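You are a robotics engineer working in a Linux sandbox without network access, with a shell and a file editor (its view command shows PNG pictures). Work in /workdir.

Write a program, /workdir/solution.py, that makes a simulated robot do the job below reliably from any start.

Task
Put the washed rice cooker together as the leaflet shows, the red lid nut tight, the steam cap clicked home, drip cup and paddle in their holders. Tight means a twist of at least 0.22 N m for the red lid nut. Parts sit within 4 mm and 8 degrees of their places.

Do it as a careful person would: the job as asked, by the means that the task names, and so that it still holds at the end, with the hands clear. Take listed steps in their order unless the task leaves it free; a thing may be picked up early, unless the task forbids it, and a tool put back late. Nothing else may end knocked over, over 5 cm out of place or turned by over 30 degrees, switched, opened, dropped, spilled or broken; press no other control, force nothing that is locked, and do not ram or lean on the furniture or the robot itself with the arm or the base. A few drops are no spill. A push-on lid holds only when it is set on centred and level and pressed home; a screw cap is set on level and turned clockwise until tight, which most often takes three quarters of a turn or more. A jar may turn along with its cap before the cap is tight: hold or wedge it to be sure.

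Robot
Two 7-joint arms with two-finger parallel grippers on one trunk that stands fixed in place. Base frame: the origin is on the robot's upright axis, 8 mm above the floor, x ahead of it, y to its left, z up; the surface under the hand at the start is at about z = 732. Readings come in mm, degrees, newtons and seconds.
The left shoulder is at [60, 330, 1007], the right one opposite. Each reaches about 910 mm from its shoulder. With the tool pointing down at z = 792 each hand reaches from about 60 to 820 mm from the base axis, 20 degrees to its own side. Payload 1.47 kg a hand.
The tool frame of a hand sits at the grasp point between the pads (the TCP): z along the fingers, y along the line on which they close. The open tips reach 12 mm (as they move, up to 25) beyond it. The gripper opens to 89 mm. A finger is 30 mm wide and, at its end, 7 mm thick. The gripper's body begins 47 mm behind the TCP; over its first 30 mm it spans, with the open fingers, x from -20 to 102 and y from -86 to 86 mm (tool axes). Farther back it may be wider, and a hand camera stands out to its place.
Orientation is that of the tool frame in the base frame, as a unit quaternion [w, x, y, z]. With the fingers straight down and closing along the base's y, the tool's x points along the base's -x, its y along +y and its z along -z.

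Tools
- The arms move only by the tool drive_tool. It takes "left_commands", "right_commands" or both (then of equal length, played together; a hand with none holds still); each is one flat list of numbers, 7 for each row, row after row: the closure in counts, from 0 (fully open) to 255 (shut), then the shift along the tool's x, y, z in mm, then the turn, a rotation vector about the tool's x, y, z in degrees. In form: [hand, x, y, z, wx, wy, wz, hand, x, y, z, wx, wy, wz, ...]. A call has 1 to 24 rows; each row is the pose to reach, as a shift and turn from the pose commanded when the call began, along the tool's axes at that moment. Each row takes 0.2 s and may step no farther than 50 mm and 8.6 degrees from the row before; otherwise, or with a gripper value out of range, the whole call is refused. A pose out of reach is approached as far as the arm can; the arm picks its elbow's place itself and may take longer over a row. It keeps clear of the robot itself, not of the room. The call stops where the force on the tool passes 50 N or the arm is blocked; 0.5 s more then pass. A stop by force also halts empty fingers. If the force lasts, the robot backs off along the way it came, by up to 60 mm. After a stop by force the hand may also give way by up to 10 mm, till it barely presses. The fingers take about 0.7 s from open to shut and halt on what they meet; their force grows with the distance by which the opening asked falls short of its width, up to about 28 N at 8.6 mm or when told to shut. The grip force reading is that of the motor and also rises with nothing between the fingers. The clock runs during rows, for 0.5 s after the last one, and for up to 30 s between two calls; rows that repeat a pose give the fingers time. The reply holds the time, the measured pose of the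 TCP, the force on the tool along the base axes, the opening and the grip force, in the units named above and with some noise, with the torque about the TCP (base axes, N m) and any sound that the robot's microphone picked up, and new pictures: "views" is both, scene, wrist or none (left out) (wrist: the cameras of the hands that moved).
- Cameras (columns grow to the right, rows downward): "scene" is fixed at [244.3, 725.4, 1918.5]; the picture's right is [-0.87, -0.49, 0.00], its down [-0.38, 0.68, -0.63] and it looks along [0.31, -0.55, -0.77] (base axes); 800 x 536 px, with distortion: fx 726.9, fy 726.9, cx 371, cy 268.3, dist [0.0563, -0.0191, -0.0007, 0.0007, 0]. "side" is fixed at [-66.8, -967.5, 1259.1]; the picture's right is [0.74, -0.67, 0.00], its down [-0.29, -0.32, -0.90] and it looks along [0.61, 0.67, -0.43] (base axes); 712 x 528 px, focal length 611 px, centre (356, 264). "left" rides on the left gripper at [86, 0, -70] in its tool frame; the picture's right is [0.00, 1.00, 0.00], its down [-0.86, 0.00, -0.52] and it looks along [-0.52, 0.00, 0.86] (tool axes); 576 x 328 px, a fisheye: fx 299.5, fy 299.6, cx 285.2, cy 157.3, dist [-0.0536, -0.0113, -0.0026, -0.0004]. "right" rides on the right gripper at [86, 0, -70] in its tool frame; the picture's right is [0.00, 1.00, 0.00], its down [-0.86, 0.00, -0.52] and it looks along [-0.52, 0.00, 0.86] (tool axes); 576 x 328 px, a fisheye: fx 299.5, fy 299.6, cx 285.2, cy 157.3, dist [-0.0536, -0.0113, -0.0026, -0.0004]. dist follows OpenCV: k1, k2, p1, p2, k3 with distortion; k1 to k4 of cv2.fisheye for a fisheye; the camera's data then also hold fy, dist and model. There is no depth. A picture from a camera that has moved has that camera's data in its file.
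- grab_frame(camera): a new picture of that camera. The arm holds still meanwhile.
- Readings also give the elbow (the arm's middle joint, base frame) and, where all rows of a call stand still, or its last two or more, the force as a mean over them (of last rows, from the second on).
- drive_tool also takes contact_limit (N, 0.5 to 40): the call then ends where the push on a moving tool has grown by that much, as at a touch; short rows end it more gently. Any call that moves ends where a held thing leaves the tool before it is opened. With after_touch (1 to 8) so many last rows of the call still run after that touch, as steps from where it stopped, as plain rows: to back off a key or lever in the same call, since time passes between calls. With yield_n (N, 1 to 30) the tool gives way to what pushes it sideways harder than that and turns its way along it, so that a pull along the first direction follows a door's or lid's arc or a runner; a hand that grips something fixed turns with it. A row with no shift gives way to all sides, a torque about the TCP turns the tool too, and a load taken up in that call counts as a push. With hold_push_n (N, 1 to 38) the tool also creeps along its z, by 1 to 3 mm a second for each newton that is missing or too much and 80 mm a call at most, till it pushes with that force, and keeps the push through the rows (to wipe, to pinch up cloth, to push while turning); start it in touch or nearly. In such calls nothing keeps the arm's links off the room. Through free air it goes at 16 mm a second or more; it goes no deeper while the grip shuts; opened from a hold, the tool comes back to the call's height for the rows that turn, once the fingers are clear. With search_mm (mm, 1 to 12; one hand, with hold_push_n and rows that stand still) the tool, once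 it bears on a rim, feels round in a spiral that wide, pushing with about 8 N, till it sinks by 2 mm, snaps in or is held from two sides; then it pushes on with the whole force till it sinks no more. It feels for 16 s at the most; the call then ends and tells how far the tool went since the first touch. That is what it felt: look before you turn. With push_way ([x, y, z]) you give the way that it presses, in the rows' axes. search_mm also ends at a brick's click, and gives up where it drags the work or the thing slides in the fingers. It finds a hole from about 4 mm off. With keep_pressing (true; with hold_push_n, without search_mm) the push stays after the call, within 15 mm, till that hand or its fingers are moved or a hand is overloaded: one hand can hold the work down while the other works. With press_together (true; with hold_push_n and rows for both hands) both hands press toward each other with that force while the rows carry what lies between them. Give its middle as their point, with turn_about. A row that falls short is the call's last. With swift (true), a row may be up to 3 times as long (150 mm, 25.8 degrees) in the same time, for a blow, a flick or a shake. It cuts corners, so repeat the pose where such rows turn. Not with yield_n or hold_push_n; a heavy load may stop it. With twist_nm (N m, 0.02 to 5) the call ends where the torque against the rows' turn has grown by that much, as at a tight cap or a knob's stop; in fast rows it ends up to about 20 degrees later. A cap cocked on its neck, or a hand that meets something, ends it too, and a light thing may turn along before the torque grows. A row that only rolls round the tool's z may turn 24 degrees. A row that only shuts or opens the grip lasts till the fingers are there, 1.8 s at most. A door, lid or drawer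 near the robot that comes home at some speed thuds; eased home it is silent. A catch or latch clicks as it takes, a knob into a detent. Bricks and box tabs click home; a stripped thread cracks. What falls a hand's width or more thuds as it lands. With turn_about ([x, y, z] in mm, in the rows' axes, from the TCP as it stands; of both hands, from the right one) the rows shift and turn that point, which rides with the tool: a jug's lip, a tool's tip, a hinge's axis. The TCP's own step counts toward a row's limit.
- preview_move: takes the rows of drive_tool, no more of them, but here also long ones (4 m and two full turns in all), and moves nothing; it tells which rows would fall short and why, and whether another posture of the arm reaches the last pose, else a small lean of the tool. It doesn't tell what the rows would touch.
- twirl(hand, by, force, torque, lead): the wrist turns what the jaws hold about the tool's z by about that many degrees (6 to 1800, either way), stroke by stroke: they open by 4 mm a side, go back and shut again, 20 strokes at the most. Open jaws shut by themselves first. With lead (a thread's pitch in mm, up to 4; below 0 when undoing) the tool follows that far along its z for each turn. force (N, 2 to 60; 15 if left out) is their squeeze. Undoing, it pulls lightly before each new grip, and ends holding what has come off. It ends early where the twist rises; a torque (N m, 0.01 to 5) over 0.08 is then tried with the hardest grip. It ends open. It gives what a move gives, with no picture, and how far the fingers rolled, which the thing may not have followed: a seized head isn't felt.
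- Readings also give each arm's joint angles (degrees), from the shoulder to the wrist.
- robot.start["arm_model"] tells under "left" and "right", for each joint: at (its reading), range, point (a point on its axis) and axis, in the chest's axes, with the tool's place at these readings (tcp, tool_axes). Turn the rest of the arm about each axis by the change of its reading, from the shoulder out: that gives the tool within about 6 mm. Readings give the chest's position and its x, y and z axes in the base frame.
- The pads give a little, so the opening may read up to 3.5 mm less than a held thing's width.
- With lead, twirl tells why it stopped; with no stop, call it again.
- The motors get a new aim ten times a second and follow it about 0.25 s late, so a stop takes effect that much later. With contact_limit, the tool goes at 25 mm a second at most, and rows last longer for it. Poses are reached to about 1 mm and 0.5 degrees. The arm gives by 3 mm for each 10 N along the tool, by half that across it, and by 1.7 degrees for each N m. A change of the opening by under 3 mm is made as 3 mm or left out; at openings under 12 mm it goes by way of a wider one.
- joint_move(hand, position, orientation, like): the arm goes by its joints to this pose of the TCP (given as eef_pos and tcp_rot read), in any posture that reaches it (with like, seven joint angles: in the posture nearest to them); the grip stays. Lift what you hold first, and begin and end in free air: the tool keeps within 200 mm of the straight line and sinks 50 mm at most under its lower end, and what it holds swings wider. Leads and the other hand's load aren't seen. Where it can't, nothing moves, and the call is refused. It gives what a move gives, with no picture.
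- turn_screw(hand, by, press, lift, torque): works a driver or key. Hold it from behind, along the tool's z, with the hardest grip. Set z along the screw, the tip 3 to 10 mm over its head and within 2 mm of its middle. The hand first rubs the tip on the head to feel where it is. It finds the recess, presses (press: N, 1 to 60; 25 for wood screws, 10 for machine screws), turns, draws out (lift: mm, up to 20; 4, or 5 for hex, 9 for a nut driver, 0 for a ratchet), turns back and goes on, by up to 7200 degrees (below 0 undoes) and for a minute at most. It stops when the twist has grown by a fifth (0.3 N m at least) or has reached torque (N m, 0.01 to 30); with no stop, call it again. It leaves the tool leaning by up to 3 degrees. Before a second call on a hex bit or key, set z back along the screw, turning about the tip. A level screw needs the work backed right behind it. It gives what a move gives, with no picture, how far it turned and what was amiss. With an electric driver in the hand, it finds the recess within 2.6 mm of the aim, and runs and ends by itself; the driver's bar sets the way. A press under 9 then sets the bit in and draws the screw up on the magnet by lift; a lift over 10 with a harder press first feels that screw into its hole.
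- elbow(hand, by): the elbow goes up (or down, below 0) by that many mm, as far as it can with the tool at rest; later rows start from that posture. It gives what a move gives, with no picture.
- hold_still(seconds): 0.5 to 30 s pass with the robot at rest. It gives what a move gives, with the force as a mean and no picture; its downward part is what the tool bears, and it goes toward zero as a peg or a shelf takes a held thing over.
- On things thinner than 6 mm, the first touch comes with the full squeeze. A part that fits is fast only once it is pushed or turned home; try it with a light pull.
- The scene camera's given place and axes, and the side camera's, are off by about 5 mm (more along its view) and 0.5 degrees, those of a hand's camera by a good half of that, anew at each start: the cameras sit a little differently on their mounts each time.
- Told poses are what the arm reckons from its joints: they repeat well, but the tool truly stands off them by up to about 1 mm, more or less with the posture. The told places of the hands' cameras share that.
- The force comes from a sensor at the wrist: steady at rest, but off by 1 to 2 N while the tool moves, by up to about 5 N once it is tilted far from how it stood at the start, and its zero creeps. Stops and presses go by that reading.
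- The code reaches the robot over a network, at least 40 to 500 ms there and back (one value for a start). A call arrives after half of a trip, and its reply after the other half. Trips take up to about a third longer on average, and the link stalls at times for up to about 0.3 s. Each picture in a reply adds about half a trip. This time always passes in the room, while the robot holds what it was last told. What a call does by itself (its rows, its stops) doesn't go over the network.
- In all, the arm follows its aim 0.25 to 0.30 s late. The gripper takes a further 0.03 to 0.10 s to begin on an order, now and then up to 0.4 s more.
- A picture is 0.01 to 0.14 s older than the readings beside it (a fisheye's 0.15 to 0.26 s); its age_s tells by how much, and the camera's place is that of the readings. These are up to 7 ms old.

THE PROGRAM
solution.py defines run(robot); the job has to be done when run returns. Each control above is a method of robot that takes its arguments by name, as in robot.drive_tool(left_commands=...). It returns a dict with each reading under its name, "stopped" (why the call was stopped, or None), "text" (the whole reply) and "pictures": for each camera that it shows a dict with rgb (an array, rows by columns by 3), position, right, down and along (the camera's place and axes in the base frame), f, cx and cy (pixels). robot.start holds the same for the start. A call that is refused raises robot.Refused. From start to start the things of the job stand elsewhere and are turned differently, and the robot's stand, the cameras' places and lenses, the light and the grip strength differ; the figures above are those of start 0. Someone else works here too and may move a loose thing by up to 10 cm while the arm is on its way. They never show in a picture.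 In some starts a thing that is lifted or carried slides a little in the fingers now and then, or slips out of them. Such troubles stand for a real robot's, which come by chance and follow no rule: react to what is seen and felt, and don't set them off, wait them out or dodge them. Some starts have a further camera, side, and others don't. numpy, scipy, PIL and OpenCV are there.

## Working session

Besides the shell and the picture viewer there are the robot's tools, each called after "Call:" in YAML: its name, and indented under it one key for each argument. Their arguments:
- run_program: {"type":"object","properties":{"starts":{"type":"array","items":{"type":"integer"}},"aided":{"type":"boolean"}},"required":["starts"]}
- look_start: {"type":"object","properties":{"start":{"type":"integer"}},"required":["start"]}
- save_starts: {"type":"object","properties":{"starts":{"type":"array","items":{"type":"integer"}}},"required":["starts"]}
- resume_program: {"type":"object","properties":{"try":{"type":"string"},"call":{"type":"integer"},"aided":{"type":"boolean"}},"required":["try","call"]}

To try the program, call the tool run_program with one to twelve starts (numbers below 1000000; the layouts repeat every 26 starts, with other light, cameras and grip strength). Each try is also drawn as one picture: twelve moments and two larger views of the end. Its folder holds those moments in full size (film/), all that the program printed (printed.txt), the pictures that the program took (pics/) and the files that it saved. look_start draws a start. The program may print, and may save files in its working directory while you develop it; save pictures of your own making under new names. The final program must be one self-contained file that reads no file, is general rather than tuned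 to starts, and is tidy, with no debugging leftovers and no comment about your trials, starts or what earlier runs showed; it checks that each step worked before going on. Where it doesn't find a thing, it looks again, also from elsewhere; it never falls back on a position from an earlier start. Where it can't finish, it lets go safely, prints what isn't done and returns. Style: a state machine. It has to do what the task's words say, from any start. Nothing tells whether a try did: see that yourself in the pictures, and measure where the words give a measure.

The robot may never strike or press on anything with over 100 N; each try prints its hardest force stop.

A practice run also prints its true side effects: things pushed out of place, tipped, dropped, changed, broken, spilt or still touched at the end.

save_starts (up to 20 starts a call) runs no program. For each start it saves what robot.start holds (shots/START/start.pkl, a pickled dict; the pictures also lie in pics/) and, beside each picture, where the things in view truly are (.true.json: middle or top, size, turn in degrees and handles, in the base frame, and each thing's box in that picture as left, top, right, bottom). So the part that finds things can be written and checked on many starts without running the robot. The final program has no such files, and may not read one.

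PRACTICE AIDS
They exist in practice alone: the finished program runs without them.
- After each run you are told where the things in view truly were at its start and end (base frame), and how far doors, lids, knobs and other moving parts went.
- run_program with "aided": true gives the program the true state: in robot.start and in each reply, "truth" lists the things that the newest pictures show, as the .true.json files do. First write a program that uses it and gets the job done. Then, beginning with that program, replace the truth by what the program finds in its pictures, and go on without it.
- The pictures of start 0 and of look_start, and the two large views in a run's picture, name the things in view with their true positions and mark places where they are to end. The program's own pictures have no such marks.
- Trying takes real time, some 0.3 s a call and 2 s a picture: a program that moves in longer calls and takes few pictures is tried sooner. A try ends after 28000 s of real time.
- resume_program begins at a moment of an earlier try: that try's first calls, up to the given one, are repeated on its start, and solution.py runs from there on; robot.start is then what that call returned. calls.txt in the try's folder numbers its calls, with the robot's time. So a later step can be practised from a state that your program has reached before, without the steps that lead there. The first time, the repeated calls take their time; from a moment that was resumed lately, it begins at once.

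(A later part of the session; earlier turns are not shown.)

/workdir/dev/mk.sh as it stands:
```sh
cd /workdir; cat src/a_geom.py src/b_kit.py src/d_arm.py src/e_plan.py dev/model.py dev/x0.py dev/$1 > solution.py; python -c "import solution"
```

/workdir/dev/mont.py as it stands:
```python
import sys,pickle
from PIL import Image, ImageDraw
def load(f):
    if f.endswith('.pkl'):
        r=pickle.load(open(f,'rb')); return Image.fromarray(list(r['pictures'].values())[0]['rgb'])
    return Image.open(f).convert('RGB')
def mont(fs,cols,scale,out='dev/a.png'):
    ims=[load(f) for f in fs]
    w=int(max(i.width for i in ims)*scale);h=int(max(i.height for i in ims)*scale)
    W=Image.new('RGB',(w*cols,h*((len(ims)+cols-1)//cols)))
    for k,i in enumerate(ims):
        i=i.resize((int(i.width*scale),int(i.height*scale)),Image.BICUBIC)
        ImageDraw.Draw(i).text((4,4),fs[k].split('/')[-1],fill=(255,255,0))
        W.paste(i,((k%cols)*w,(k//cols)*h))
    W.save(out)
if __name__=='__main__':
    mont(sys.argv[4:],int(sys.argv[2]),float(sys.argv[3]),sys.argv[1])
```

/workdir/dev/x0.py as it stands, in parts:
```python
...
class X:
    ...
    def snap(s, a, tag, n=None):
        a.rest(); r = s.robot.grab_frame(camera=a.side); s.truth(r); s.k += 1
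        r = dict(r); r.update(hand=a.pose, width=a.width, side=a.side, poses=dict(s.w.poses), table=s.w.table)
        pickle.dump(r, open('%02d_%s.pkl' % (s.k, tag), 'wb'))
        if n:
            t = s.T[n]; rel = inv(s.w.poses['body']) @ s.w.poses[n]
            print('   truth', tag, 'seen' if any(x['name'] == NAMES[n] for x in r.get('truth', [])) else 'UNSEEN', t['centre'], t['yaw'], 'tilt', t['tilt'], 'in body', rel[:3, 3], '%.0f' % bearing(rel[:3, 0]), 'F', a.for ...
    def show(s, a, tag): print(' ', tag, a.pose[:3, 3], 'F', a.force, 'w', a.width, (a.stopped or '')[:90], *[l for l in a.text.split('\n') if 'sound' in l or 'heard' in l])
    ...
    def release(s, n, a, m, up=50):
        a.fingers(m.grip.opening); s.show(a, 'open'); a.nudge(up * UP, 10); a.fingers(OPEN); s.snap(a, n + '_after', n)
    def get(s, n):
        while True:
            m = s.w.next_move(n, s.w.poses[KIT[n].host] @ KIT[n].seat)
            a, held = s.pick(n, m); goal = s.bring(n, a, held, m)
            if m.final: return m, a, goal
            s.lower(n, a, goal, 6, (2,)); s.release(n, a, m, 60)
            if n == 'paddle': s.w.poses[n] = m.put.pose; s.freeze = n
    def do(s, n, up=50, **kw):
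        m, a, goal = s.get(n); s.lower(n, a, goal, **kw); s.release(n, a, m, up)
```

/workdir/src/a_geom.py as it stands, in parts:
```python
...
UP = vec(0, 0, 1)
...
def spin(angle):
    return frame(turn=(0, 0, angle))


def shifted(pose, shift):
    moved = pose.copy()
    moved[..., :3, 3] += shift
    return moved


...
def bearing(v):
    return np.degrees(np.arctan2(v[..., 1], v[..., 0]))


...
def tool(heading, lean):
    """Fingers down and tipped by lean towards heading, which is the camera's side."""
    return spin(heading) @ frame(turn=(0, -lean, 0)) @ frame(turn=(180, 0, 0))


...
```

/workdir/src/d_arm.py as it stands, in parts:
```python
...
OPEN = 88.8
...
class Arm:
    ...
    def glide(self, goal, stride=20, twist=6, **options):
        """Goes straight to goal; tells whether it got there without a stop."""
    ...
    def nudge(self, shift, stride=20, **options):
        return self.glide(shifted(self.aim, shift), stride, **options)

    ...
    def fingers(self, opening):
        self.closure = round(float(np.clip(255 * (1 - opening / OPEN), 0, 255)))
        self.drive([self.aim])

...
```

```bash
cd /workdir; sed 's/stopped in row \([0-9]*\).*/ST/' runs/009_start9/printed.txt | head -40 | cut -c1-250; tail -1 runs/009_start9/calls.txt; grep -n twirl runs/009_start9/calls.txt | head -3
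cat > dev/x3.py <<'E'
def run(robot):
    x = X(robot); a = x.arms['left']
    a.fingers(60); a.glide(a.aim @ spin(40), twist=24); a.fingers(0)
    for k in range(16):
        a.glide(a.aim @ spin(15), twist=5, twist_nm=.3)
        print(k, a.pose[:3, 3], a.force, a.torque.tolist(), a.width, a.joints[6], a.stopped, a.text.split('chest axes')[1][70:])
        if abs(a.torque[2]) > .9: break
    x.snap(a, 'nut_tw', 'nut')
E
bash dev/mk.sh x3.py
```

```text
  way [[400.0, -460.0, 1080.0]]
nut left lean 0 [  3.4   7.1   0.  145.5  -0.   27.4  -1.6] [28.6 51.9  0.  44.3 -0.  83.8 -7.4]
  way [[450.0, 307.0, 846.0]]
   truth nut_hover seen [450.0, 307.0, 759.0] -95.0 tilt 0 in body [-163.3  335.8    0. ] -14 F [0.5 0.6 0.6] T [-0.11, 0.09, 0.02] w 88.8
  down [450.  306.4 776. ] F [0.4 0.5 0.6] w 54.8 
  shut [450.2 307.2 776.4] F [0.3 0.5 0.6] w 40.8 
  lift [449.8 307.2 791.3] F [0.4 0.5 0. ] w 40.8 
   truth nut_held seen [449.0, 307.0, 774.0] -95.0 tilt 0 in body [-164.3  336.    14. ] -14 F [0.5 0.7 0. ] T [-0.11, 0.07, 0.02] w 40.8
   in hand shift [-0.7 -0.1 -0.8]
  unreachable? [[28.5 55.   0.  34.1  0.  90.8 -7.4]]
  way [[612.0, 30.0, 1058.0], [664.0, 1.0, 968.0]]
   truth nut_over seen [663.0, 0.0, 951.0] -126.0 tilt 0 in body [ -0.9  -0.7 191. ] -45 F [0.1 0.4 0.2] T [-0.06, 0.05, 0.02] w 40.8
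   in hand shift [-0.6 -1.1 -0.8]
  lower [664.4   1.1 945.3] F [0.2 1.2 1. ] w 40.8 ST
   off [0.1 0.  4.9]
   truth nut_down seen [664.0, 0.0, 928.0] -125.0 tilt 0 in body [  0.1  -0.9 169. ] -44 F [0.2 0.9 0.6] T [-0.11, 0.09, 0.0] w 40.8
0 -0.3 [0.3 0.4 0.7] [-0.07, 0.07, 0.01] 60.8 -93.0 None | 
.4, 0.7]
left_mean force: [0.31, 0.55, 0.67]
left_wrist_torque: [-0.07, 0.07, 0.01]
left_width: 60.8
left_grasp_force: 0.1
left_joint angles: [22.1, 52.4, 15.4, 43.8, -12.0, 84.7, -93.0]
left_elbow: [298.0, 217.9, 1145.8]
right_eef_pos: [399.7, -459.8, 1079.7]
right_tcp_rot: [0.031, 0.969, -0.173, 0.172]
right_contact_force: [-0.6, -0.4, -0.1]
right_mean force: [-0.38, -0.38, -0.03]
right_wrist_torque: [0.06, -0.08, 0.04]
right_width: 88.8
right_grasp_force: 0.1
right_joint angles: [-21.4, -38.9, 0.3, 138.8, 0.6, 60.0, -1.3]
right_elbow: [-73.1, -278.1, 1268.1]
chest position: [-0.1, -0.1, 1007.1]
chest axes: [[1.0, 0.0, 0.0], [0.0, 1.0, 0.0], [0.0, 0.0, 1.0]]
fingers rolled: 90.0
strokes: 2 ['stopped', 'text', 'time', 'left_eef_pos', 'left_tcp_rot', 'left_contact_force', 'left_mean force', 'left_wrist_torque', 'left_width', 'left_grasp_force', 'left_joint angles', 'left_elbow', 'right_eef_pos', 'right_tcp_rot', 'right_contact
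   truth nut_tw seen [664.0, 0.0, 928.0] 145.0 tilt 0 in body [  0.1  -0.9 168. ] -134 F [0.2 0.6 0.6] T [-0.08, 0.06, 0.01] w 60.8
1 -0.4 [0.4 0.4 0.4] [-0.06, 0.09, 0.01] 60.8 -121.7 None | 
   truth nut_tw seen [664.0, 0.0, 928.0] 55.0 tilt 0 in body [  0.1  -0.9 168. ] 136 F [0.4 0.5 0.2] T [-0.07, 0.09, 0.01] w 60.8
211 510.1 s grab_frame
170:170 240.2 s twirl
173:173 258.0 s twirl
176:176 275.2 s twirl
```

Call:
resume_program:
  try: "009_start9"
  call: 211
  aided: true

```text
start 9: the program ran to its end; ended at 533 s after 24 calls; force stops 0; side effects: rc knob is still touched; picture: runs/010_start9/film.png
truly, at the start (base frame, mm): rice cooker body middle [655.0, 2.0, 822.0], turned -81.0 degrees; inner pot middle [830.0, 288.0, 804.0], turned -85.0 degrees; steaming insert middle [613.0, 243.0, 779.0], turned -93.0 degrees; grey sealing gasket middle [618.0, -267.0, 755.0], turned -88.0 degrees; steel pressure plate middle [822.0, -257.0, 774.0], turned -85.0 degrees; cream lid shell middle [652.0, -493.0, 768.0], turned -56.0 degrees; pressure weight middle [467.0, 221.0, 761.0], turned -104.0 degrees; red float pin middle [549.0, 529.0, 768.0], turned -87.0 degrees; drip cup middle [870.0, -419.0, 772.0], turned -99.0 degrees; rice paddle middle [624.0, 508.0, 835.0], turned -87.0 degrees; red lid nut middle [450.0, 307.0, 759.0], turned -95.0 degrees; black steam cap middle [557.0, 484.0, 770.0], turned -87.0 degrees
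truly, at the end (base frame, mm): rice cooker body middle [655.0, 2.0, 822.0], turned -81.0 degrees; inner pot middle [662.0, -1.0, 839.0], turned -80.0 degrees; grey sealing gasket middle [661.0, 0.0, 878.0], turned -64.0 degrees; steel pressure plate middle [670.0, 3.0, 905.0], turned -81.0 degrees; cream lid shell middle [660.0, 2.0, 908.0], turned -81.0 degrees; pressure weight middle [467.0, 221.0, 761.0], turned -104.0 degrees; red float pin middle [549.0, 529.0, 768.0], turned -87.0 degrees; drip cup middle [870.0, -419.0, 772.0], turned -99.0 degrees; rice paddle middle [624.0, 508.0, 835.0], turned -87.0 degrees; red lid nut middle [660.0, 1.0, 924.0], turned 25.0 degrees; black steam cap middle [557.0, 484.0, 770.0], turned -87.0 degrees; leaflet middle [1051.0, -167.0, 891.0], turned -86.0 degrees
0 [664.9   1.7 944.2] [0.5 1.  0.2] [-0.12, 0.14, 0.01] 40.0 -173.2 None 
1 [664.    1.5 944. ] [-0.6 -0.6  0.4] [0.07, 0.1, 0.01] 40.0 -175.4 None 
2 [664.    1.5 944. ] [0.6 0.3 0.5] [-0.07, 0.12, -0.03] 40.0 -175.3 None 
3 [663.5   1.7 944. ] [ 2.2 -0.6  0.4] [-0.11, 0.09, 0.03] 40.0 -175.5 None 
4 [663.5   1.8 944. ] [ 2.2 -1.   0.2] [-0.12, 0.11, 0.03] 40.0 -175.5 None 
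5 [663.    2.  944.2] [ 2.3 -1.4  0.3] [-0.11, 0.1, 0.02] 40.0 -175.7 None 
6 [662.5   2.2 944.2] [ 3.5 -1.2  1.6] [-0.12, 0.06, -0.02] 40.0 -175.4 None 
7 [662.    2.6 944. ] [ 3.1 -0.6  1.5] [-0.11, 0.08, 0.02] 40.0 -175.4 None 
8 [661.9   2.6 944. ] [ 3.  -0.4  1.6] [-0.14, 0.06, 0.02] 40.0 -175.4 None 
9 [661.5   2.8 944. ] [ 3.8 -1.2  1.6] [-0.09, 0.07, 0.01] 40.0 -175.5 None 
10 [660.8   3.2 943.9] [ 3.9 -1.5  1.6] [-0.07, 0.1, 0.02] 40.0 -175.6 None 
11 [660.6   3.3 944. ] [ 4.7 -1.8  1.7] [-0.12, 0.07, -0.01] 40.0 -175.5 None 
12 [660.3   3.4 944.1] [ 4.3 -1.3  1.9] [-0.15, 0.13, 0.0] 40.0 -175.6 None 
13 [660.3   3.4 944.1] [ 3.8 -1.4  1.8] [-0.12, 0.1, 0.0] 40.0 -175.6 None 
14 [660.1   3.5 944.1] [ 5.  -1.7  1.9] [-0.14, 0.08, -0.03] 40.0 -175.5 None 
15 [659.9   3.5 944.1] [ 5.5 -1.8  3.4] [-0.1, 0.07, 0.01] 40.0 -175.6 None 
   truth nut_tw seen [660.0, 1.0, 924.0] 25.0 tilt 0 in body [ -3.7   0.7 164. ] 106 F [ 5.3 -1.5  3.2] T [-0.14, 0.08, 0.01] w 40.0
```

```bash
cd /workdir; cat > dev/x3.py <<'E'
def run(robot):
    x = X(robot); a = x.arms['left']
    for j in range(3):
        a.fingers(60); a.glide(a.aim @ spin(-120), twist=24); a.glide(a.aim @ spin(-120), twist=24); a.fingers(0)
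        for k in range(16):
            a.glide(a.aim @ spin(15), twist=5, twist_nm=.3)
            print(k, a.pose[:3, 3], a.force, a.torque.tolist(), a.width, a.joints[6], a.stopped, a.text.split('chest axes')[1][70:])
            if abs(a.torque[2]) > .08: x.snap(a, 'nut_tw', 'nut')
            if abs(a.torque[2]) > .7: break
        x.snap(a, 'nut_tw', 'nut')
        if abs(a.torque[2]) > .2: break
E
bash dev/mk.sh x3.py
```

```text
(no output)
```

Call:
resume_program:
  try: "009_start9"
  call: 211
  aided: true

```text
start 9: the program ran to its end; ended at 646 s after 131 calls; force stops 0; side effects: rc knob is still touched; picture: runs/011_start9/film.png
truly, at the start (base frame, mm): rice cooker body middle [655.0, 2.0, 822.0], turned -81.0 degrees; inner pot middle [830.0, 288.0, 804.0], turned -85.0 degrees; steaming insert middle [613.0, 243.0, 779.0], turned -93.0 degrees; grey sealing gasket middle [618.0, -267.0, 755.0], turned -88.0 degrees; steel pressure plate middle [822.0, -257.0, 774.0], turned -85.0 degrees; cream lid shell middle [652.0, -493.0, 768.0], turned -56.0 degrees; pressure weight middle [467.0, 221.0, 761.0], turned -104.0 degrees; red float pin middle [549.0, 529.0, 768.0], turned -87.0 degrees; drip cup middle [870.0, -419.0, 772.0], turned -99.0 degrees; rice paddle middle [624.0, 508.0, 835.0], turned -87.0 degrees; red lid nut middle [450.0, 307.0, 759.0], turned -95.0 degrees; black steam cap middle [557.0, 484.0, 770.0], turned -87.0 degrees
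truly, at the end (base frame, mm): rice cooker body middle [655.0, 2.0, 822.0], turned -81.0 degrees; inner pot middle [665.0, 4.0, 839.0], turned -83.0 degrees; grey sealing gasket middle [665.0, 5.0, 878.0], turned -67.0 degrees; steel pressure plate middle [676.0, 8.0, 905.0], turned -85.0 degrees; cream lid shell middle [666.0, 7.0, 908.0], turned -85.0 degrees; pressure weight middle [467.0, 221.0, 761.0], turned -104.0 degrees; red float pin middle [549.0, 529.0, 768.0], turned -87.0 degrees; drip cup middle [870.0, -419.0, 772.0], turned -99.0 degrees; rice paddle middle [624.0, 508.0, 835.0], turned -87.0 degrees; red lid nut middle [666.0, 7.0, 923.0], turned -154.0 degrees; black steam cap middle [557.0, 484.0, 770.0], turned -87.0 degrees; leaflet middle [1051.0, -167.0, 891.0], turned -86.0 degrees
04, -0.23] w 40.8
10 [663.1   9.7 943.5] [-0.9 -1.   0.3] [-0.05, 0.03, -0.27] 40.8 155.3 stopped in row 3 (left hand): the torque grew by the amount asked; the commanded pose is now the measured one  (left hand): the torque grew by the amount asked; the commanded pose is now the measured one
   truth nut_tw seen [666.0, 6.0, 923.0] -154.0 tilt 0 in body [  3.    4.7 164. ] -73 F [-0.4 -0.7  0.5] T [-0.25, 0.09, -0.2] w 40.8
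11 [663.7   8.7 943.5] [ 1.  -1.7  0.5] [-0.11, -0.01, -0.32] 40.8 153.2 stopped in row 3 (left hand): the torque grew by the amount asked; the commanded pose is now the measured one n row 3 (left hand): the torque grew by the amount asked; the commanded pose is now the measured one
   truth nut_tw seen [667.0, 5.0, 923.0] -153.0 tilt 0 in body [  3.8   3.6 164. ] -72 F [ 1.3 -1.9  0.4] T [-0.16, 0.04, -0.3] w 40.8
12 [663.6   8.4 943.4] [ 1.6 -2.5  0.4] [-0.08, 0.06, -0.35] 40.8 149.1 stopped in row 3 (left hand): the torque grew by the amount asked; the commanded pose is now the measured one n row 3 (left hand): the torque grew by the amount asked; the commanded pose is now the measured one
   truth nut_tw seen [666.0, 4.0, 923.0] -152.0 tilt 0 in body [  2.7   2.8 164. ] -71 F [ 0.9 -2.5  0.7] T [-0.06, -0.02, -0.25] w 40.8
13 [664.4  10.8 943.7] [ 0.8 -0.4  0.4] [-0.03, -0.06, -0.2] 39.6 136.7 stopped in row 3 (left hand): the torque grew by the amount asked; the commanded pose is now the measured one  (left hand): the torque grew by the amount asked; the commanded pose is now the measured one
   truth nut_tw seen [666.0, 7.0, 923.0] -153.0 tilt 0 in body [  3.1   5.7 164. ] -72 F [ 0.9 -0.5  0.6] T [-0.07, 0.02, -0.21] w 39.6
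14 [664.1  11.1 943.7] [-0.5  1.   0.3] [-0.12, 0.1, -0.12] 40.0 136.2 stopped in row 2 (left hand): the torque grew by the amount asked; the commanded pose is now the measured one  (left hand): the torque grew by the amount asked; the commanded pose is now the measured one
   truth nut_tw seen [666.0, 7.0, 923.0] -154.0 tilt 0 in body [  3.1   5.7 164. ] -73 F [-0.7  1.2  0.5] T [-0.1, 0.09, -0.1] w 39.6
15 [664.1  11.1 943.6] [-0.5  1.4  0.3] [-0.11, 0.03, -0.02] 40.0 136.0 stopped in row 2 (left hand): the torque grew by the amount asked; the commanded pose is now the measured one  (left hand): the torque grew by the amount asked; the commanded pose is now the measured one
   truth nut_tw seen [666.0, 7.0, 923.0] -154.0 tilt 0 in body [  3.1   5.7 164. ] -73 F [-0.5  1.1  0.4] T [-0.13, 0.05, 0.02] w 40.0
```

```bash
cd /workdir; sed 's/stopped in row \([0-9]*\).*/ST/; s/truth nut_tw seen//; s/ F \[.*//' runs/011_start9/printed.txt | head -64 | cut -c1-150;  python dev/mont.py dev/a.png 3 1 runs/009_start9/0[1-5]*.pkl $(ls runs/011_start9/*.pkl | tail -1)
```

```text
0 [664.8   1.5 944.3] [0.3 0.8 0.4] [-0.1, 0.08, 0.02] 40.8 95.0 None 
1 [664.7   1.6 944.3] [0.7 0.5 0.4] [-0.14, 0.14, 0.05] 40.8 81.0 None 
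2 [664.5   1.6 944.2] [1.2 0.9 0.2] [-0.14, 0.18, 0.02] 40.8 66.7 None 
3 [664.5   1.8 944.2] [0.4 0.5 0.2] [-0.09, 0.09, 0.0] 40.8 52.2 None 
4 [664.8   1.7 944.2] [0.7 1.  0.2] [-0.18, 0.15, 0.02] 40.8 37.8 None 
5 [664.9   1.7 944.2] [-1.   1.9  0.7] [-0.24, 0.07, 0.03] 40.8 23.4 None 
6 [664.9   1.7 944.3] [-0.6  1.6  0.3] [-0.38, 0.18, 0.01] 40.8 9.1 None 
7 [664.9   1.7 944.4] [0.7 1.5 0.2] [-0.33, 0.25, 0.01] 40.8 -5.0 None 
8 [664.9   1.8 944.3] [-0.1  2.5  1.1] [-0.28, 0.38, 0.01] 40.8 -19.4 None 
9 [664.9   1.7 944.5] [1.3 3.3 0.9] [-0.25, 0.38, 0.01] 40.8 -33.7 None 
10 [664.7   1.6 944.7] [1.4 3.4 1.2] [-0.13, 0.41, 0.04] 40.8 -47.9 None 
11 [664.6   1.5 944.6] [1.8 3.1 1.2] [-0.08, 0.4, 0.01] 40.8 -62.4 None 
12 [664.5   0.6 943.8] [-1.5  3.2  0.4] [-0.12, 0.11, 0.27] 40.8 -76.6 None 
    [664.0, 0.0, 923.0] -134.0 tilt 0 in body [  0.1  -0.9 164. ] -53
13 [664.3   1.2 944.1] [0.5 1.4 0.2] [-0.09, 0.13, -0.05] 39.6 -90.3 ST
14 [664.1   0.9 944.1] [ 0.8 -0.6  0.2] [0.06, 0.08, -0.16] 39.6 -91.3 ST
    [665.0, 1.0, 923.0] -139.0 tilt 0 in body [  1.2  -0.1 164. ] -58
15 [665.6   5.1 944.1] [ 0.6 -0.2  0.4] [-0.02, 0.15, -0.25] 39.6 -95.1 ST
    [666.0, 5.0, 923.0] -143.0 tilt 0 in body [  2.8   3.7 164. ] -62
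    [666.0, 5.0, 923.0] -143.0 tilt 0 in body [  2.8   3.7 164. ] -62
0 [664.2   4.1 944.8] [ 1.3 -1.3  1.4] [-0.07, -0.01, -0.35] 39.6 133.7 ST
    [664.0, 3.0, 923.0] -144.0 tilt 0 in body [  0.5   2.1 164. ] -63
1 [664.2   5.  944.8] [ 1.2 -2.2  0.9] [-0.09, 0.03, -0.29] 39.6 129.7 ST
    [664.0, 4.0, 923.0] -148.0 tilt 0 in body [  0.7   3.1 164. ] -67
2 [664.7   6.1 944.7] [ 2.3 -2.2  0.7] [-0.02, 0.22, -0.18] 39.6 126.4 ST
    [664.0, 5.0, 923.0] -151.0 tilt 0 in body [  0.9   4.1 164. ] -70
3 [664.7   7.9 944.8] [1.4 0.1 0.5] [-0.07, 0.08, -0.12] 39.6 123.9 ST
    [664.0, 7.0, 923.0] -153.0 tilt 0 in body [  1.2   6.  164. ] -72
4 [664.5   8.2 944.8] [0.7 1.1 0.5] [-0.16, 0.17, -0.12] 39.6 122.8 ST
    [664.0, 7.0, 923.0] -155.0 tilt 0 in body [  1.2   6.  164. ] -74
5 [664.6   8.4 944.7] [0.7 1.2 0.3] [-0.1, 0.13, -0.13] 39.6 122.0 ST
    [664.0, 7.0, 923.0] -155.0 tilt 0 in body [  1.2   6.  164. ] -74
6 [664.7   8.4 944.7] [1.2 1.1 0.5] [-0.12, 0.15, -0.11] 39.6 121.7 ST
    [664.0, 7.0, 923.0] -155.0 tilt 0 in body [  1.2   6.  164. ] -74
7 [664.6   8.5 944.7] [1.  0.8 0.3] [-0.09, 0.16, -0.07] 39.6 121.5 ST
8 [664.7   8.6 944.7] [1.1 0.8 0.4] [-0.09, 0.13, -0.09] 40.0 121.1 ST
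    [664.0, 7.0, 923.0] -155.0 tilt 0 in body [  1.2   6.  164. ] -74
9 [664.7   8.7 944.7] [0.8 0.9 0.5] [-0.1, 0.11, 0.02] 40.0 121.0 ST
10 [664.7   8.7 944.7] [0.9 1.1 0.4] [-0.14, 0.12, -0.1] 40.0 120.6 ST
    [664.0, 7.0, 923.0] -155.0 tilt 0 in body [  1.2   6.  164. ] -74
11 [664.6   8.6 944.7] [1.2 0.3 0.4] [-0.12, 0.11, -0.14] 40.0 120.5 ST
    [664.0, 7.0, 923.0] -155.0 tilt 0 in body [  1.2   6.  164. ] -74
12 [664.8   8.9 944.6] [1.2 0.5 0.3] [-0.11, 0.16, -0.13] 40.0 119.3 ST
    [664.0, 7.0, 923.0] -155.0 tilt 0 in body [  1.2   6.  164. ] -74
13 [664.4   7.8 944.4] [ 0.6 -1.   0.5] [-0.07, 0.16, -0.24] 40.4 117.8 ST
    [664.0, 5.0, 923.0] -154.0 tilt 0 in body [  0.9   4.1 164. ] -73
14 [665.    9.2 944.5] [ 1.7 -1.3  0.6] [-0.11, 0.08, -0.29] 40.8 114.9 ST
    [665.0, 6.0, 923.0] -154.0 tilt 0 in body [  2.    4.9 164. ] -73
15 [664.9  10.8 944.4] [ 2.  -0.1  0.2] [-0.13, 0.1, -0.29] 40.8 112.1 ST
    [664.0, 7.0, 923.0] -154.0 tilt 0 in body [  1.2   6.  164. ] -73
    [664.0, 7.0, 923.0] -154.0 tilt 0 in body [  1.2   6.  164. ] -73
0 [662.7   8.8 944. ] [ 2.2 -0.4  0.5] [-0.01, 0.04, -0.12] 39.6 166.5 ST
    [664.0, 7.0, 923.0] -155.0 tilt 0 in body [  1.2   6.  164. ] -74
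1 [662.7   8.7 944. ] [0.5 0.3 0.5] [-0.05, 0.05, -0.17] 39.6 165.6 ST
    [664.0, 7.0, 923.0] -155.0 tilt 0 in body [  1.2   6.  164. ] -74
2 [662.7   8.8 943.9] [0.2 0.6 0.4] [-0.06, 0.03, -0.1] 39.6 165.4 ST
    [664.0, 7.0, 923.0] -155.0 tilt 0 in body [  1.2   6.  164. ] -74
3 [662.6   8.8 943.9] [0.  0.8 0.5] [-0.08, 0.07, -0.1] 39.6 165.0 ST
    [664.0, 7.0, 923.0] -155.0 tilt 0 in body [  1.2   6.  164. ] -74
4 [662.5   8.9 943.9] [0.2 0.7 0.4] [-0.05, 0.06, -0.08] 40.0 164.6 ST
5 [661.9   8.4 943.9] [0.  0.2 0.2] [-0.06, 0.07, -0.11] 40.0 164.3 ST
    [664.0, 6.0, 923.0] -154.0 tilt 0 in body [  1.   5. 164.] -73
6 [662.7   9.4 943.7] [-0.3 -0.2  0.3] [-0.11, 0.11, -0.1] 40.0 162.6 ST
    [665.0, 7.0, 923.0] -155.0 tilt 0 in body [  2.2   5.9 164. ] -74
```

View /workdir/dev/a.png

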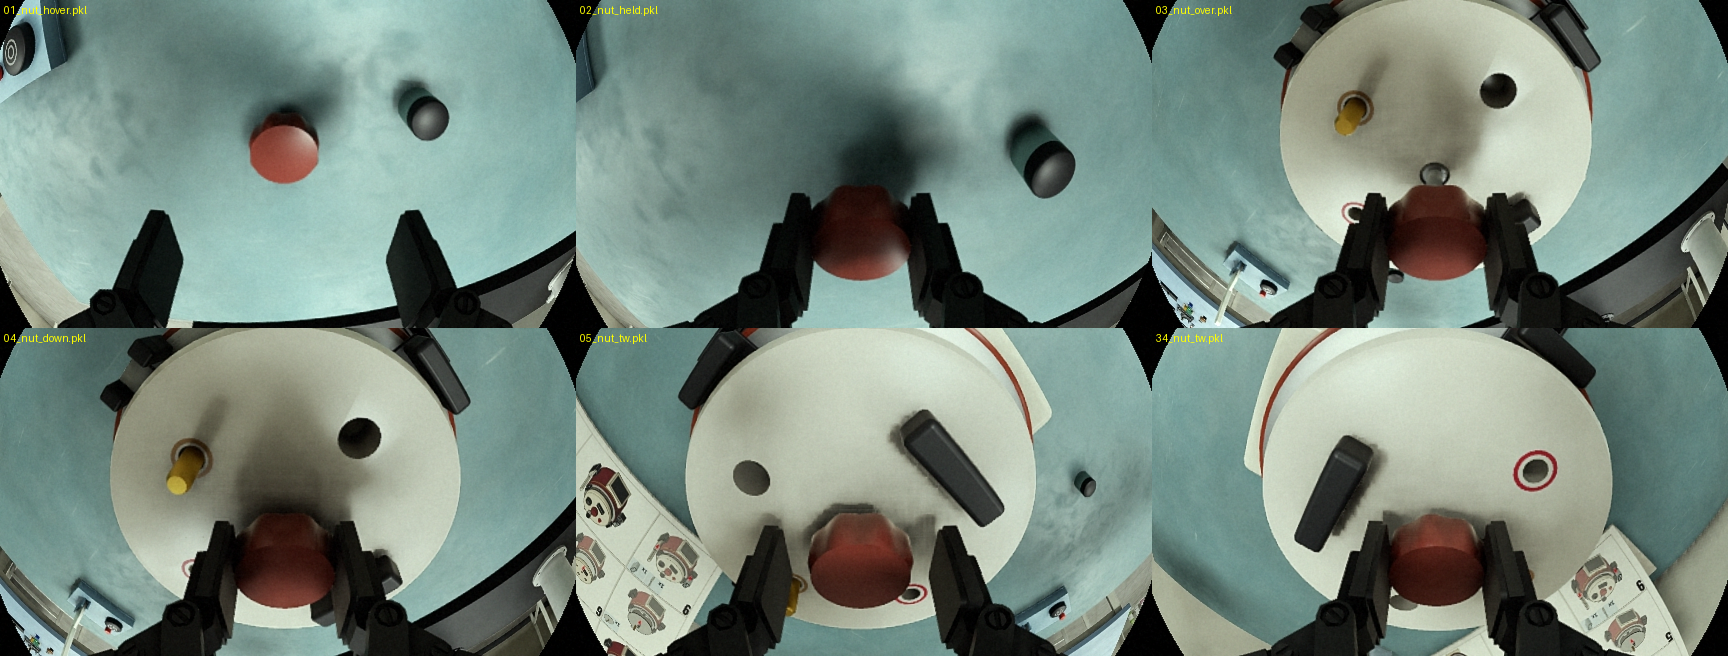

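```bash
cd /workdir; cat > dev/x3.py <<'E'
def run(robot):
    x = X(robot); a = x.arms['left']
    a.fingers(54); a.glide(a.aim @ spin(-140), twist=23); a.glide(a.aim @ spin(-140), twist=23); a.fingers(0)
    c = a.aim[:3, 3].copy()
    for k in range(2):
        if not a.glide(a.aim @ spin(140), twist=12, twist_nm=.15): break
    print('run', a.pose[:3, 3], a.torque.tolist(), a.joints[6]); x.snap(a, 'nut_tw', 'nut')
    a.fingers(54); g = shifted(tool(bearing(a.aim[:3, 0]), 0), c); a.glide(g); print('zero', a.torque.tolist()); a.fingers(0)
    for k in range(24):
        a.glide(a.aim @ spin(3)); print(k, a.pose[:3, 3], a.force, a.torque.tolist(), a.width, a.joints[6], a.stopped)
        if k % 4 == 3: x.snap(a, 'nut_tw', 'nut'); print('     lid', x.T['lid']['yaw'])
    a.fingers(54); a.nudge(40 * UP); a.fingers(OPEN); x.snap(a, 'nut_after', 'nut')
    m, a, goal = x.get('cap')
    for lim in (2, 4, 4, 8, 8, 12, 20, 30):
        a.nudge(-25 * UP if lim == 2 else -12 * UP, 3 if lim == 2 else 1.5, contact_limit=lim); x.show(a, 'cap %d' % lim); print('   off', (a.pose - goal)[:3, 3], a.text.split('chest axes')[1].split('\n')[1:]); x.snap(a, 'cap_down', 'cap')
    x.release('cap', a, m)
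    for n in ('pin', 'weight', 'paddle', 'cup'): x.do(n, limits=(2, 4))
    print('.\n' * 800)
E
bash dev/mk.sh x3.py
```

```text
(no output)
```

Call:
resume_program:
  try: "009_start9"
  call: 211
  aided: true

```text
start 9: the program ran to its end; ended at 877 s after 288 calls; force stops 0; side effects: none; picture: runs/012_start9/film.png
truly, at the start (base frame, mm): rice cooker body middle [655.0, 2.0, 822.0], turned -81.0 degrees; inner pot middle [830.0, 288.0, 804.0], turned -85.0 degrees; steaming insert middle [613.0, 243.0, 779.0], turned -93.0 degrees; grey sealing gasket middle [618.0, -267.0, 755.0], turned -88.0 degrees; steel pressure plate middle [822.0, -257.0, 774.0], turned -85.0 degrees; cream lid shell middle [652.0, -493.0, 768.0], turned -56.0 degrees; pressure weight middle [467.0, 221.0, 761.0], turned -104.0 degrees; red float pin middle [549.0, 529.0, 768.0], turned -87.0 degrees; drip cup middle [870.0, -419.0, 772.0], turned -99.0 degrees; rice paddle middle [624.0, 508.0, 835.0], turned -87.0 degrees; red lid nut middle [450.0, 307.0, 759.0], turned -95.0 degrees; black steam cap middle [557.0, 484.0, 770.0], turned -87.0 degrees
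truly, at the end (base frame, mm): rice cooker body middle [655.0, 2.0, 822.0], turned -81.0 degrees; inner pot middle [665.0, 3.0, 839.0], turned -83.0 degrees; grey sealing gasket middle [666.0, 4.0, 878.0], turned -67.0 degrees; steel pressure plate middle [676.0, 6.0, 905.0], turned -83.0 degrees; cream lid shell middle [667.0, 5.0, 908.0], turned -83.0 degrees; pressure weight middle [718.0, 12.0, 929.0], turned -142.0 degrees; red float pin middle [672.0, 58.0, 907.0], turned -128.0 degrees; drip cup middle [644.0, 126.0, 822.0], turned 99.0 degrees; rice paddle middle [680.0, -107.0, 896.0], turned -172.0 degrees; red lid nut middle [667.0, 5.0, 923.0], turned -153.0 degrees; black steam cap middle [685.0, -45.0, 913.0], turned -98.0 degrees; draining block middle [590.0, 506.0, 769.0], turned -87.0 degrees
.0, -199.0, 1027.0], [644.0, 130.0, 1036.0], [644.0, 130.0, 896.0]]
   truth cup_over seen [644.0, 126.0, 856.0] 99.0 tilt 0 in body [  0.  126.7  84. ] 180 F [1.4 0.7 1.8] T [0.19, 0.02, 0.06] w 50.0
   in hand shift [-0.  -1.2  0. ]
  lower [643.9 129.1 893.1] F [ 0.1 -0.2  2. ] w 50.0 stopped in row 3 (left hand): the force on the tool changed by as much as was asked; the c
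   off [ 0.1 -0.8 46.4]
  lower [643.8 129.8 861.7] F [-0.1  0.   2.9] w 50.0 stopped in row 10 (left hand): the force on the tool changed by as much as was asked; the 
   off [-0.  -0.1 15. ]
   truth cup_down seen [644.0, 126.0, 822.0] 99.0 tilt 0 in body [  0.  126.7  50. ] 180 F [ 0.  -0.1  2.4] T [0.16, 0.02, 0.02] w 50.0
  open [643.9 129.7 861.7] F [ 0.1 -0.2  2.2] w 64.4 
   truth cup_after seen [644.0, 126.0, 822.0] 99.0 tilt 0 in body [  0.  126.7  50. ] 180 F [-0.2 -0.2  1.9] T [0.17, 0.0, 0.02] w 88.8
.
.
.
.
.
.
.
.
.
.
.
.
.
.
.
.
.
.
.
.
.
.
.
.
.
.
.
.
.
.
.
.
.
.
.
.
.
.
.
.
.
.
.
.
.
.
.
.
.
.
.
.
.
.
.
.
.
.
.
.
.
.
.
.
.
.
.
.
.
.
.
.
.
.
.
.
.
.
.
.
.
.
.
.
.
.
.
.
.
.
.
.
.
.
.
.
.
.
.
.
.
.
.
.
.
.
.
.
.
.
.
.
.
.
.
.
.
.
.
.
.
.
.
.
.
.
.
.
.
.
.
.
.
.
.
.
.
.
.
.
.
.
.
.
.
.
.
.
.
.
.
.
.
.
.
.
.
.
.
.
.
.
.
.
.
.
.
.
.
.
.
.
.
.
.
.
.
.
.
.
.
.
.
.
.
.
.
.
.
.
.
.
.
.
.
.
.
.
.
.
.
.
.
.
.
.
.
.
.
.
.
.
.
.
.
.
.
.
.
.
.
.
.
.
.
.
.
.
.
.
.
.
.
.
.
.
.
.
.
.
.
.
.
.
.
.
.
.
.
.
.
.
.
.
.
.
.
.
.
.
.
.
.
.
.
.
.
.
.
.
.
.
.
.
.
.
.
.
.
.
.
.
.
.
.
.
.
.
.
.
.
.
.
.
.
.
.
.
.
.
.
.
.
.
.
.
.
.
.
.
.
.
.
.
.
.
.
.
.
.
.
.
.
.
.
.
.
.
.
.
.
.
.
.
.
.
.
.
.
.
.
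.
.
.
.
.
.
.
.
.
.
.
.
.
.
.
.
.
.
.
.
.
.
.
.
.
.
.
.
.
.
.
.
.
.
.
.
.
.
.
.
.
.
.
.
.
.
.
.
.
.
.
.
.
.
.
.
.
.
.
.
.
.
.
.
.
.
.
.
.
.
.
.
.
.
.
.
.
.
.
.
.
.
.
.
.
.
.
.
.
.
.
.
.
.
.
.
.
.
.
.
.
.
.
.
.
.
.
.
.
.
.
.
.
.
.
.
.
.
.
.
.
.
.
.
.
.
.
.
.
.
.
.
.
.
.
.
.
.
.
.
.
.
.
.
.
.
.
.
.
.
.
.
.
.
.
.
.
.
.
.
.
.
.
.
.
.
.
.
.
.
.
.
.
.
.
.
.
.
.
.
.
.
.
.
.
.
.
.
.
.
.
.
.
.
.
.
.
.
.
.
.
.
.
.
.
.
.
.
.
.
.
.
.
.
.
.
.
.
.
.
.
.
.
.
.
.
.
.
.
.
.
.
.
.
.
.
.
.
.
.
.
.
.
.
.
.
.
.
.
.
.
.
.
.
.
.
.
.
.
.
.
.
.
.
.
.
.
.
.
.
.
.
.
.
.
.
.
.
.
.
.
.
.
.
.
.
.
.
.
.
.
.
.
.
.
.
.
.
.
.
.
.
.
.
.
.
.
.
.
.
.
.
.
.
.
.
.
.
.
.
.
.
.
.
.
.
.
.
.
.
.
.
.
.
.
.
.
.
.
.
.
.
.
.
.
.
.
.
.
.
.
.
.
.
.
.
.
.
.
.
.
.
.
.
.
.
.
.
.
.
.
.
.
.
.
.
.
.
.
.
.
.
.
.
.
.
.
.
.
.
.
.
.
.
.
.
.
.
.
.
.
.
.
.
.
.
.
.
.
.
.
.
.
.
.
.
.
.
.
.
.
.
.
.
.
.
.
.
.
.
.
.
.
.
.
.
.
.
.
.
.
.
.
.
.
.
.
.
.
.
.
.
.
.
.
.
.
.
.
```

```bash
cd /workdir; sed 's/stopped in row \([0-9]*\).*/ST/; s/truth //; s/seen \[[^]]*\]//; s/ T \[.*\]//' runs/012_start9/printed.txt | grep -v '^\.' | grep -v -E "^ +(way|lift|open|down)|hover" | cut -c1-170;  python dev/mont.py dev/a.png 5 .68 $(ls runs/012_start9/*.pkl | grep -v -E "nut|cap_down|held")
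```

```text
run [664.2   1.3 943.4] [-0.12, 0.13, -0.17] -30.9
   nut_tw  -137.0 tilt 0 in body [ -0.1  -1.9 164. ] -56 F [-0.2 -1.8  0.4] w 39.6
zero [-0.13, 0.1, 0.0]
0 [666.1   4.5 945.5] [-0.4  2.7  1. ] [-0.08, 0.3, 0.38] 39.6 -33.0 None
1 [666.2   4.5 945.5] [0.5 3.2 0.1] [-0.09, 0.11, 0.53] 39.6 -35.6 None
2 [666.3   4.4 945.5] [-0.1  3.9  0.2] [-0.13, 0.15, 0.64] 39.6 -38.0 None
3 [666.4   4.4 945.5] [-0.1  3.8  0. ] [-0.04, 0.05, 0.63] 39.6 -40.7 None
   nut_tw  -146.0 tilt 0 in body [  2.4   0.8 164. ] -65 F [0.  3.9 0.2] w 39.6
     lid -82.0
4 [666.4   5.2 945.6] [1.  4.1 0.2] [-0.03, 0.0, 0.7] 39.6 -43.9 None
5 [666.6   5.3 945.5] [0.8 5.1 0.2] [-0.02, 0.05, 0.61] 40.0 -46.8 None
6 [666.4   4.9 945.6] [2.1 3.7 0.3] [0.01, 0.09, 0.53] 40.4 -49.7 None
7 [665.8   4.5 945.3] [2.4 3.  0.3] [-0.08, 0.1, 0.4] 40.8 -53.1 None
   nut_tw  -151.0 tilt 0 in body [  1.7   2.9 164. ] -70 F [2.3 3.2 0.2] w 40.8
     lid -83.0
8 [665.9   3.6 945.2] [2.4 2.1 0.2] [-0.05, 0.15, 0.45] 40.8 -56.0 None
9 [665.6   2.9 945.4] [3.1 1.5 0.2] [-0.03, 0.1, 0.39] 40.8 -58.6 None
10 [665.3   2.3 945.3] [0.7 0.9 0.6] [-0.08, 0.11, 0.35] 40.8 -61.9 None
11 [665.1   2.2 945.3] [0.6 0.3 0.3] [-0.13, 0.11, 0.33] 40.8 -64.5 None
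   nut_tw  -152.0 tilt 0 in body [  1.8   3.9 164. ] -71 F [-0.7  0.7  0.7] w 40.8
     lid -84.0
12 [664.8   2.5 945.3] [-0.5  0.3  0.5] [-0.12, 0.12, 0.29] 40.4 -67.5 None
13 [664.5   2.7 945.2] [-0.3  0.7  0.6] [-0.11, 0.16, 0.14] 40.4 -70.8 None
14 [664.8   2.4 945.2] [-2.7  0.3  0.3] [-0.05, 0.1, 0.16] 40.0 -73.6 None
15 [664.7   2.8 945.2] [-1.2  1.4  0.5] [-0.12, 0.22, 0.43] 39.6 -75.9 None
   nut_tw  -153.0 tilt 0 in body [  3.1   5.7 164. ] -72 F [-1.1  1.7  0.2] w 39.6
     lid -85.0
16 [664.5   2.1 945.3] [-1.3  0.1  0.3] [0.03, 0.32, 0.66] 40.0 -78.5 None
17 [664.3   2.5 945.2] [-2.8  0.7  1.1] [0.03, 0.26, 0.63] 40.4 -81.4 None
18 [664.    2.4 945.1] [-2.6  0.8  0.4] [0.05, 0.3, 0.52] 40.4 -84.3 None
19 [663.5   2.1 945. ] [-5.6  2.1  0.5] [-0.13, 0.13, 0.53] 40.8 -87.4 None
   nut_tw  -154.0 tilt 0 in body [  3.1   5.7 164. ] -73 F [-5.3  2.1  0.6] w 40.8
     lid -85.0
20 [663.4   2.5 945. ] [-5.2  1.6  1.3] [-0.04, 0.26, 0.47] 40.8 -90.4 None
21 [663.6   2.9 944.8] [-2.4  1.3  1.5] [0.0, 0.31, 0.37] 40.8 -93.4 None
22 [663.7   3.  944.7] [-5.6  3.1  1.5] [0.02, 0.3, 0.36] 40.8 -96.4 None
23 [664.4   3.8 944.6] [-4.8  3.3  1. ] [-0.06, 0.18, 0.28] 40.4 -99.2 None
   nut_tw  -155.0 tilt 0 in body [  4.    4.6 164. ] -74 F [-4.3  3.4  1.1] w 40.4
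     lid -84.0
   nut_after  -155.0 tilt 0 in body [  4.    4.6 164. ] -74 F [0.7 0.8 0.2] w 88.4
cap left lean 15 [-19.7  19.    0.5 126.1  24.4  26.5 -67.5] [30.3 43.5  0.1 63.2  2.6 58.5 -9.7]
  shut [555.1 485.  799.6] F [-0.2  0.6  1.2] w 37.6 
   cap_held  -87.0 tilt 0 in body [-29.9 493.9  38. ] -6 F [-0.3  0.8  1. ] w 37.6
   in hand shift [-0.4  0.3  0.2]
   cap_over  -99.0 tilt 0 in body [ 11.8 -48.3 178. ] -18 F [-0.1  0.5  1.2] w 37.6
   in hand shift [-1.3 -0.6  0. ]
  cap 2 [684.  -42.4 942.6] F [-0.3  0.3  1.3] w 37.6 
   off [-0.  0.  2.] []
   cap_down  -99.0 tilt 0 in body [ 12.9 -47.5 154. ] -18 F [-0.2  0.1  1. ] w 37.6
  cap 4 [684.1 -42.5 942.2] F [-0.4  0.6  1.9] w 37.6 ST
   off [ 0.1 -0.1  1.6] ["ST
   cap_down  -99.0 tilt 0 in body [ 12.9 -47.5 153. ] -18 F [-0.3  0.8  1.6] w 37.6
  cap 4 [683.9 -42.6 942.3] F [-0.3  0.7  1.7] w 37.6 ST
   off [-0.1 -0.2  1.7] ["ST
   cap_down  -99.0 tilt 0 in body [ 12.9 -47.5 153. ] -18 F [ 0.7 -0.3  1.4] w 37.6
  cap 8 [683.7 -42.2 942.3] F [-0.8  0.4  2.4] w 37.6 ST
   off [-0.3  0.2  1.7] ["ST
   cap_down  -99.0 tilt 0 in body [ 12.9 -47.5 153. ] -18 F [-0.6  0.6  2.1] w 37.6
  cap 8 [683.8 -42.6 942.4] F [-0.4  0.8  2. ] w 37.6 ST
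   off [-0.2 -0.2  1.8] ["ST
   cap_down  -99.0 tilt 0 in body [ 12.9 -47.5 153. ] -18 F [-0.4  0.6  2. ] w 37.6
  cap 12 [683.7 -42.6 942.3] F [-0.6  0.9  2.4] w 37.6 ST
   off [-0.3 -0.2  1.7] ["ST
   cap_down  -99.0 tilt 0 in body [ 12.9 -47.5 153. ] -18 F [ 0.8 -0.5  1.3] w 37.6
  cap 20 [683.9 -42.7 942.1] F [-3.1  1.4 13.7] w 37.6 
   off [-0.1 -0.3  1.5] []
   cap_down  -99.0 tilt 0 in body [ 13.8 -48.6 153. ] -18 F [-2.6  0.9 13.4] w 37.6
  cap 30 [684.3 -43.8 941.1] F [-7.8  3.9 24.4] w 37.6  heard: snap
   off [ 0.3 -1.4  0.5] ['heard: snap']
   cap_down  -98.0 tilt 0 in body [ 13.6 -49.6 152. ] -17 F [-7.5  3.6 24.3] w 37.6
   cap_after  -98.0 tilt 0 in body [ 13.8 -48.6 152. ] -17 F [-0.4  0.6  1.4] w 88.4
pin left lean 15 [-22.3  18.5   0.1 129.6   3.6  16.9  -7.5] [24.  29.2 -0.  86.3 -0.3 49.6  1.2]
  shut [547.3 528.1 799.2] F [0.  1.  0.4] w 14.0 
   pin_held  -87.0 tilt 1 in body [-30.9 538.6  37. ] -6 F [0.1 1.1 0.1] w 14.0
   in hand shift [ 0.  -0.9 -0.5]
   pin_over  -128.0 tilt 1 in body [ 16.9  54.2 177. ] -47 F [-0.3  0.7  1. ] w 14.0
   in hand shift [-0.8 -1.1 -0.4]
  lower [671.2  59.4 939.9] F [0.2 0.7 1.9] w 14.0 ST
   off [-0.3 -0.2 -1.3]
  lower [671.4  59.3 939.9] F [0.2 0.8 1.9] w 14.0 ST
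   off [-0.1 -0.3 -1.3]
   pin_down  -128.0 tilt 1 in body [ 18.  55. 145.] -47 F [-0.1  0.7  1.4] w 14.0
   pin_after  -128.0 tilt 0 in body [ 18.  55. 144.] -47 F [-0.1  0.8  1. ] w 88.8
weight right lean 30 [ 53.   41.1   1.9 102.9  19.6   6.6 -25.8] [28.1 34.9 -0.2 83.  -5.4 32.3  9.7]
  shut [465.  217.6 782.7] F [-1.1 -1.1  0.1] w 26.0 
   weight_held  -104.0 tilt 0 in body [-159.9  248.2   14. ] -23 F [-1.  -1.  -0.7] w 26.0
   in hand shift [-0.3 -0.1 -1. ]
   weight_over  -143.0 tilt 0 in body [ 55.4   3.5 198. ] -62 F [-0.7 -0.8 -0.9] w 26.0
   in hand shift [-0.4  1.  -0.6]
  lower [715.    9.6 950.8] F [-1.1 -1.2  0.1] w 26.0 ST
   off [ 0.1 -0.4  2.1]
  lower [715.1   9.6 950.8] F [-1.  -1.1  0.3] w 26.0 ST
   off [ 0.2 -0.4  2.1]
   weight_down  -143.0 tilt 0 in body [ 55.3   2.5 168. ] -62 F [-0.9 -1.1  0. ] w 26.0
   weight_after  -143.0 tilt 0 in body [ 55.3   2.5 168. ] -62 F [-0.7 -0.7 -0.1] w 88.4
paddle left lean 40 [-15.4  11.3   1.5 126.   64.5   7.5 -72.9] [ 28.2  47.5   1.4  63.4  40.1  49.6 -73.4]
  shut [618.3 507.9 910.7] F [-0.9  0.7  1.4] w 21.2 
   paddle_held  -87.0 tilt 1 in body [ 39.  507.3  56. ] -6 F [-1.1  1.1  0.8] w 21.2
   in hand shift [-0.6  0.   0.3]
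   paddle_over  -171.0 tilt 1 in body [  -0.3 -131.4   84. ] -90 F [-0.2 -0.7  3.2] w 21.2
   in hand shift [-0.6 -0.9 -0. ]
  lower [ 683.  -122.2  975.6] F [-0.2 -0.7  3.8] w 21.2 ST
   off [-0.5  0.2 33.9]
  lower [ 683.  -122.   975.6] F [-0.1 -0.5  4. ] w 21.2 ST
   off [-0.5  0.4 33.9]
   paddle_down  -171.0 tilt 1 in body [  -1.3 -131.3   69. ] -90 F [-0.1 -0.5  3.6] w 21.2
   paddle_after  -173.0 tilt 18 in body [  -0.9 -109.1   68. ] -92 F [-0.2 -0.7  3.2] w 88.8
cup right lean 45 [ -5.7  59.6  -2.2  74.3 -11.7   1.2  14.6] [ 31.3  32.8  -0.1 103.4 -19.9  85.3 160.4]
  shut [ 862.1 -417.7  805.7] F [-0.8 -0.8 -0.1] w 22.0 
   cup_held  -99.0 tilt 1 in body [ 138.2 -446.    14. ] -18 F [-1.  -0.7 -0.5] w 22.0
   in hand shift [ 0.1  1.1 -0.7]
   cup_over  150.0 tilt 0 in body [-253.4 -163.2   49. ] -129 F [-0.1 -0.3 -0.6] w 22.0
   in hand shift [-1.1 -0.1 -0.5]
  lower [ 444.  -192.9  805.5] F [-0.4 -0.3  0.5] w 22.0 ST
   off [-0.   0.2 -0.2]
   cup_down  150.0 tilt 0 in body [-252.5 -163.4    0. ] -129 F [-0.5 -0.4 -0.2] w 22.0
   cup_after  150.0 tilt 0 in body [-252.5 -163.4    0. ] -129 F [-0.2 -0.3 -0.2] w 88.8
cup left lean 30 [ 56.3  33.3  -2.1 107.1 -43.   16.2  63.9] [ 10.7  30.2   0.9 101.2  40.7  45.1 -98.1]
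  shut [ 438.  -198.3  811.7] F [-0.6  0.5  1.4] w 50.0 
   cup_held  150.0 tilt 0 in body [-253.6 -164.2   15. ] -129 F [-0.8  0.6  1.1] w 50.0
   in hand shift [-0.2 -0.5 -0.4]
   cup_over  99.0 tilt 0 in body [  0.  126.7  84. ] 180 F [1.4 0.7 1.8] w 50.0
   in hand shift [-0.  -1.2  0. ]
  lower [643.9 129.1 893.1] F [ 0.1 -0.2  2. ] w 50.0 ST
   off [ 0.1 -0.8 46.4]
  lower [643.8 129.8 861.7] F [-0.1  0.   2.9] w 50.0 ST
   off [-0.  -0.1 15. ]
   cup_down  99.0 tilt 0 in body [  0.  126.7  50. ] 180 F [ 0.  -0.1  2.4] w 50.0
   cup_after  99.0 tilt 0 in body [  0.  126.7  50. ] 180 F [-0.2 -0.2  1.9] w 88.8
```

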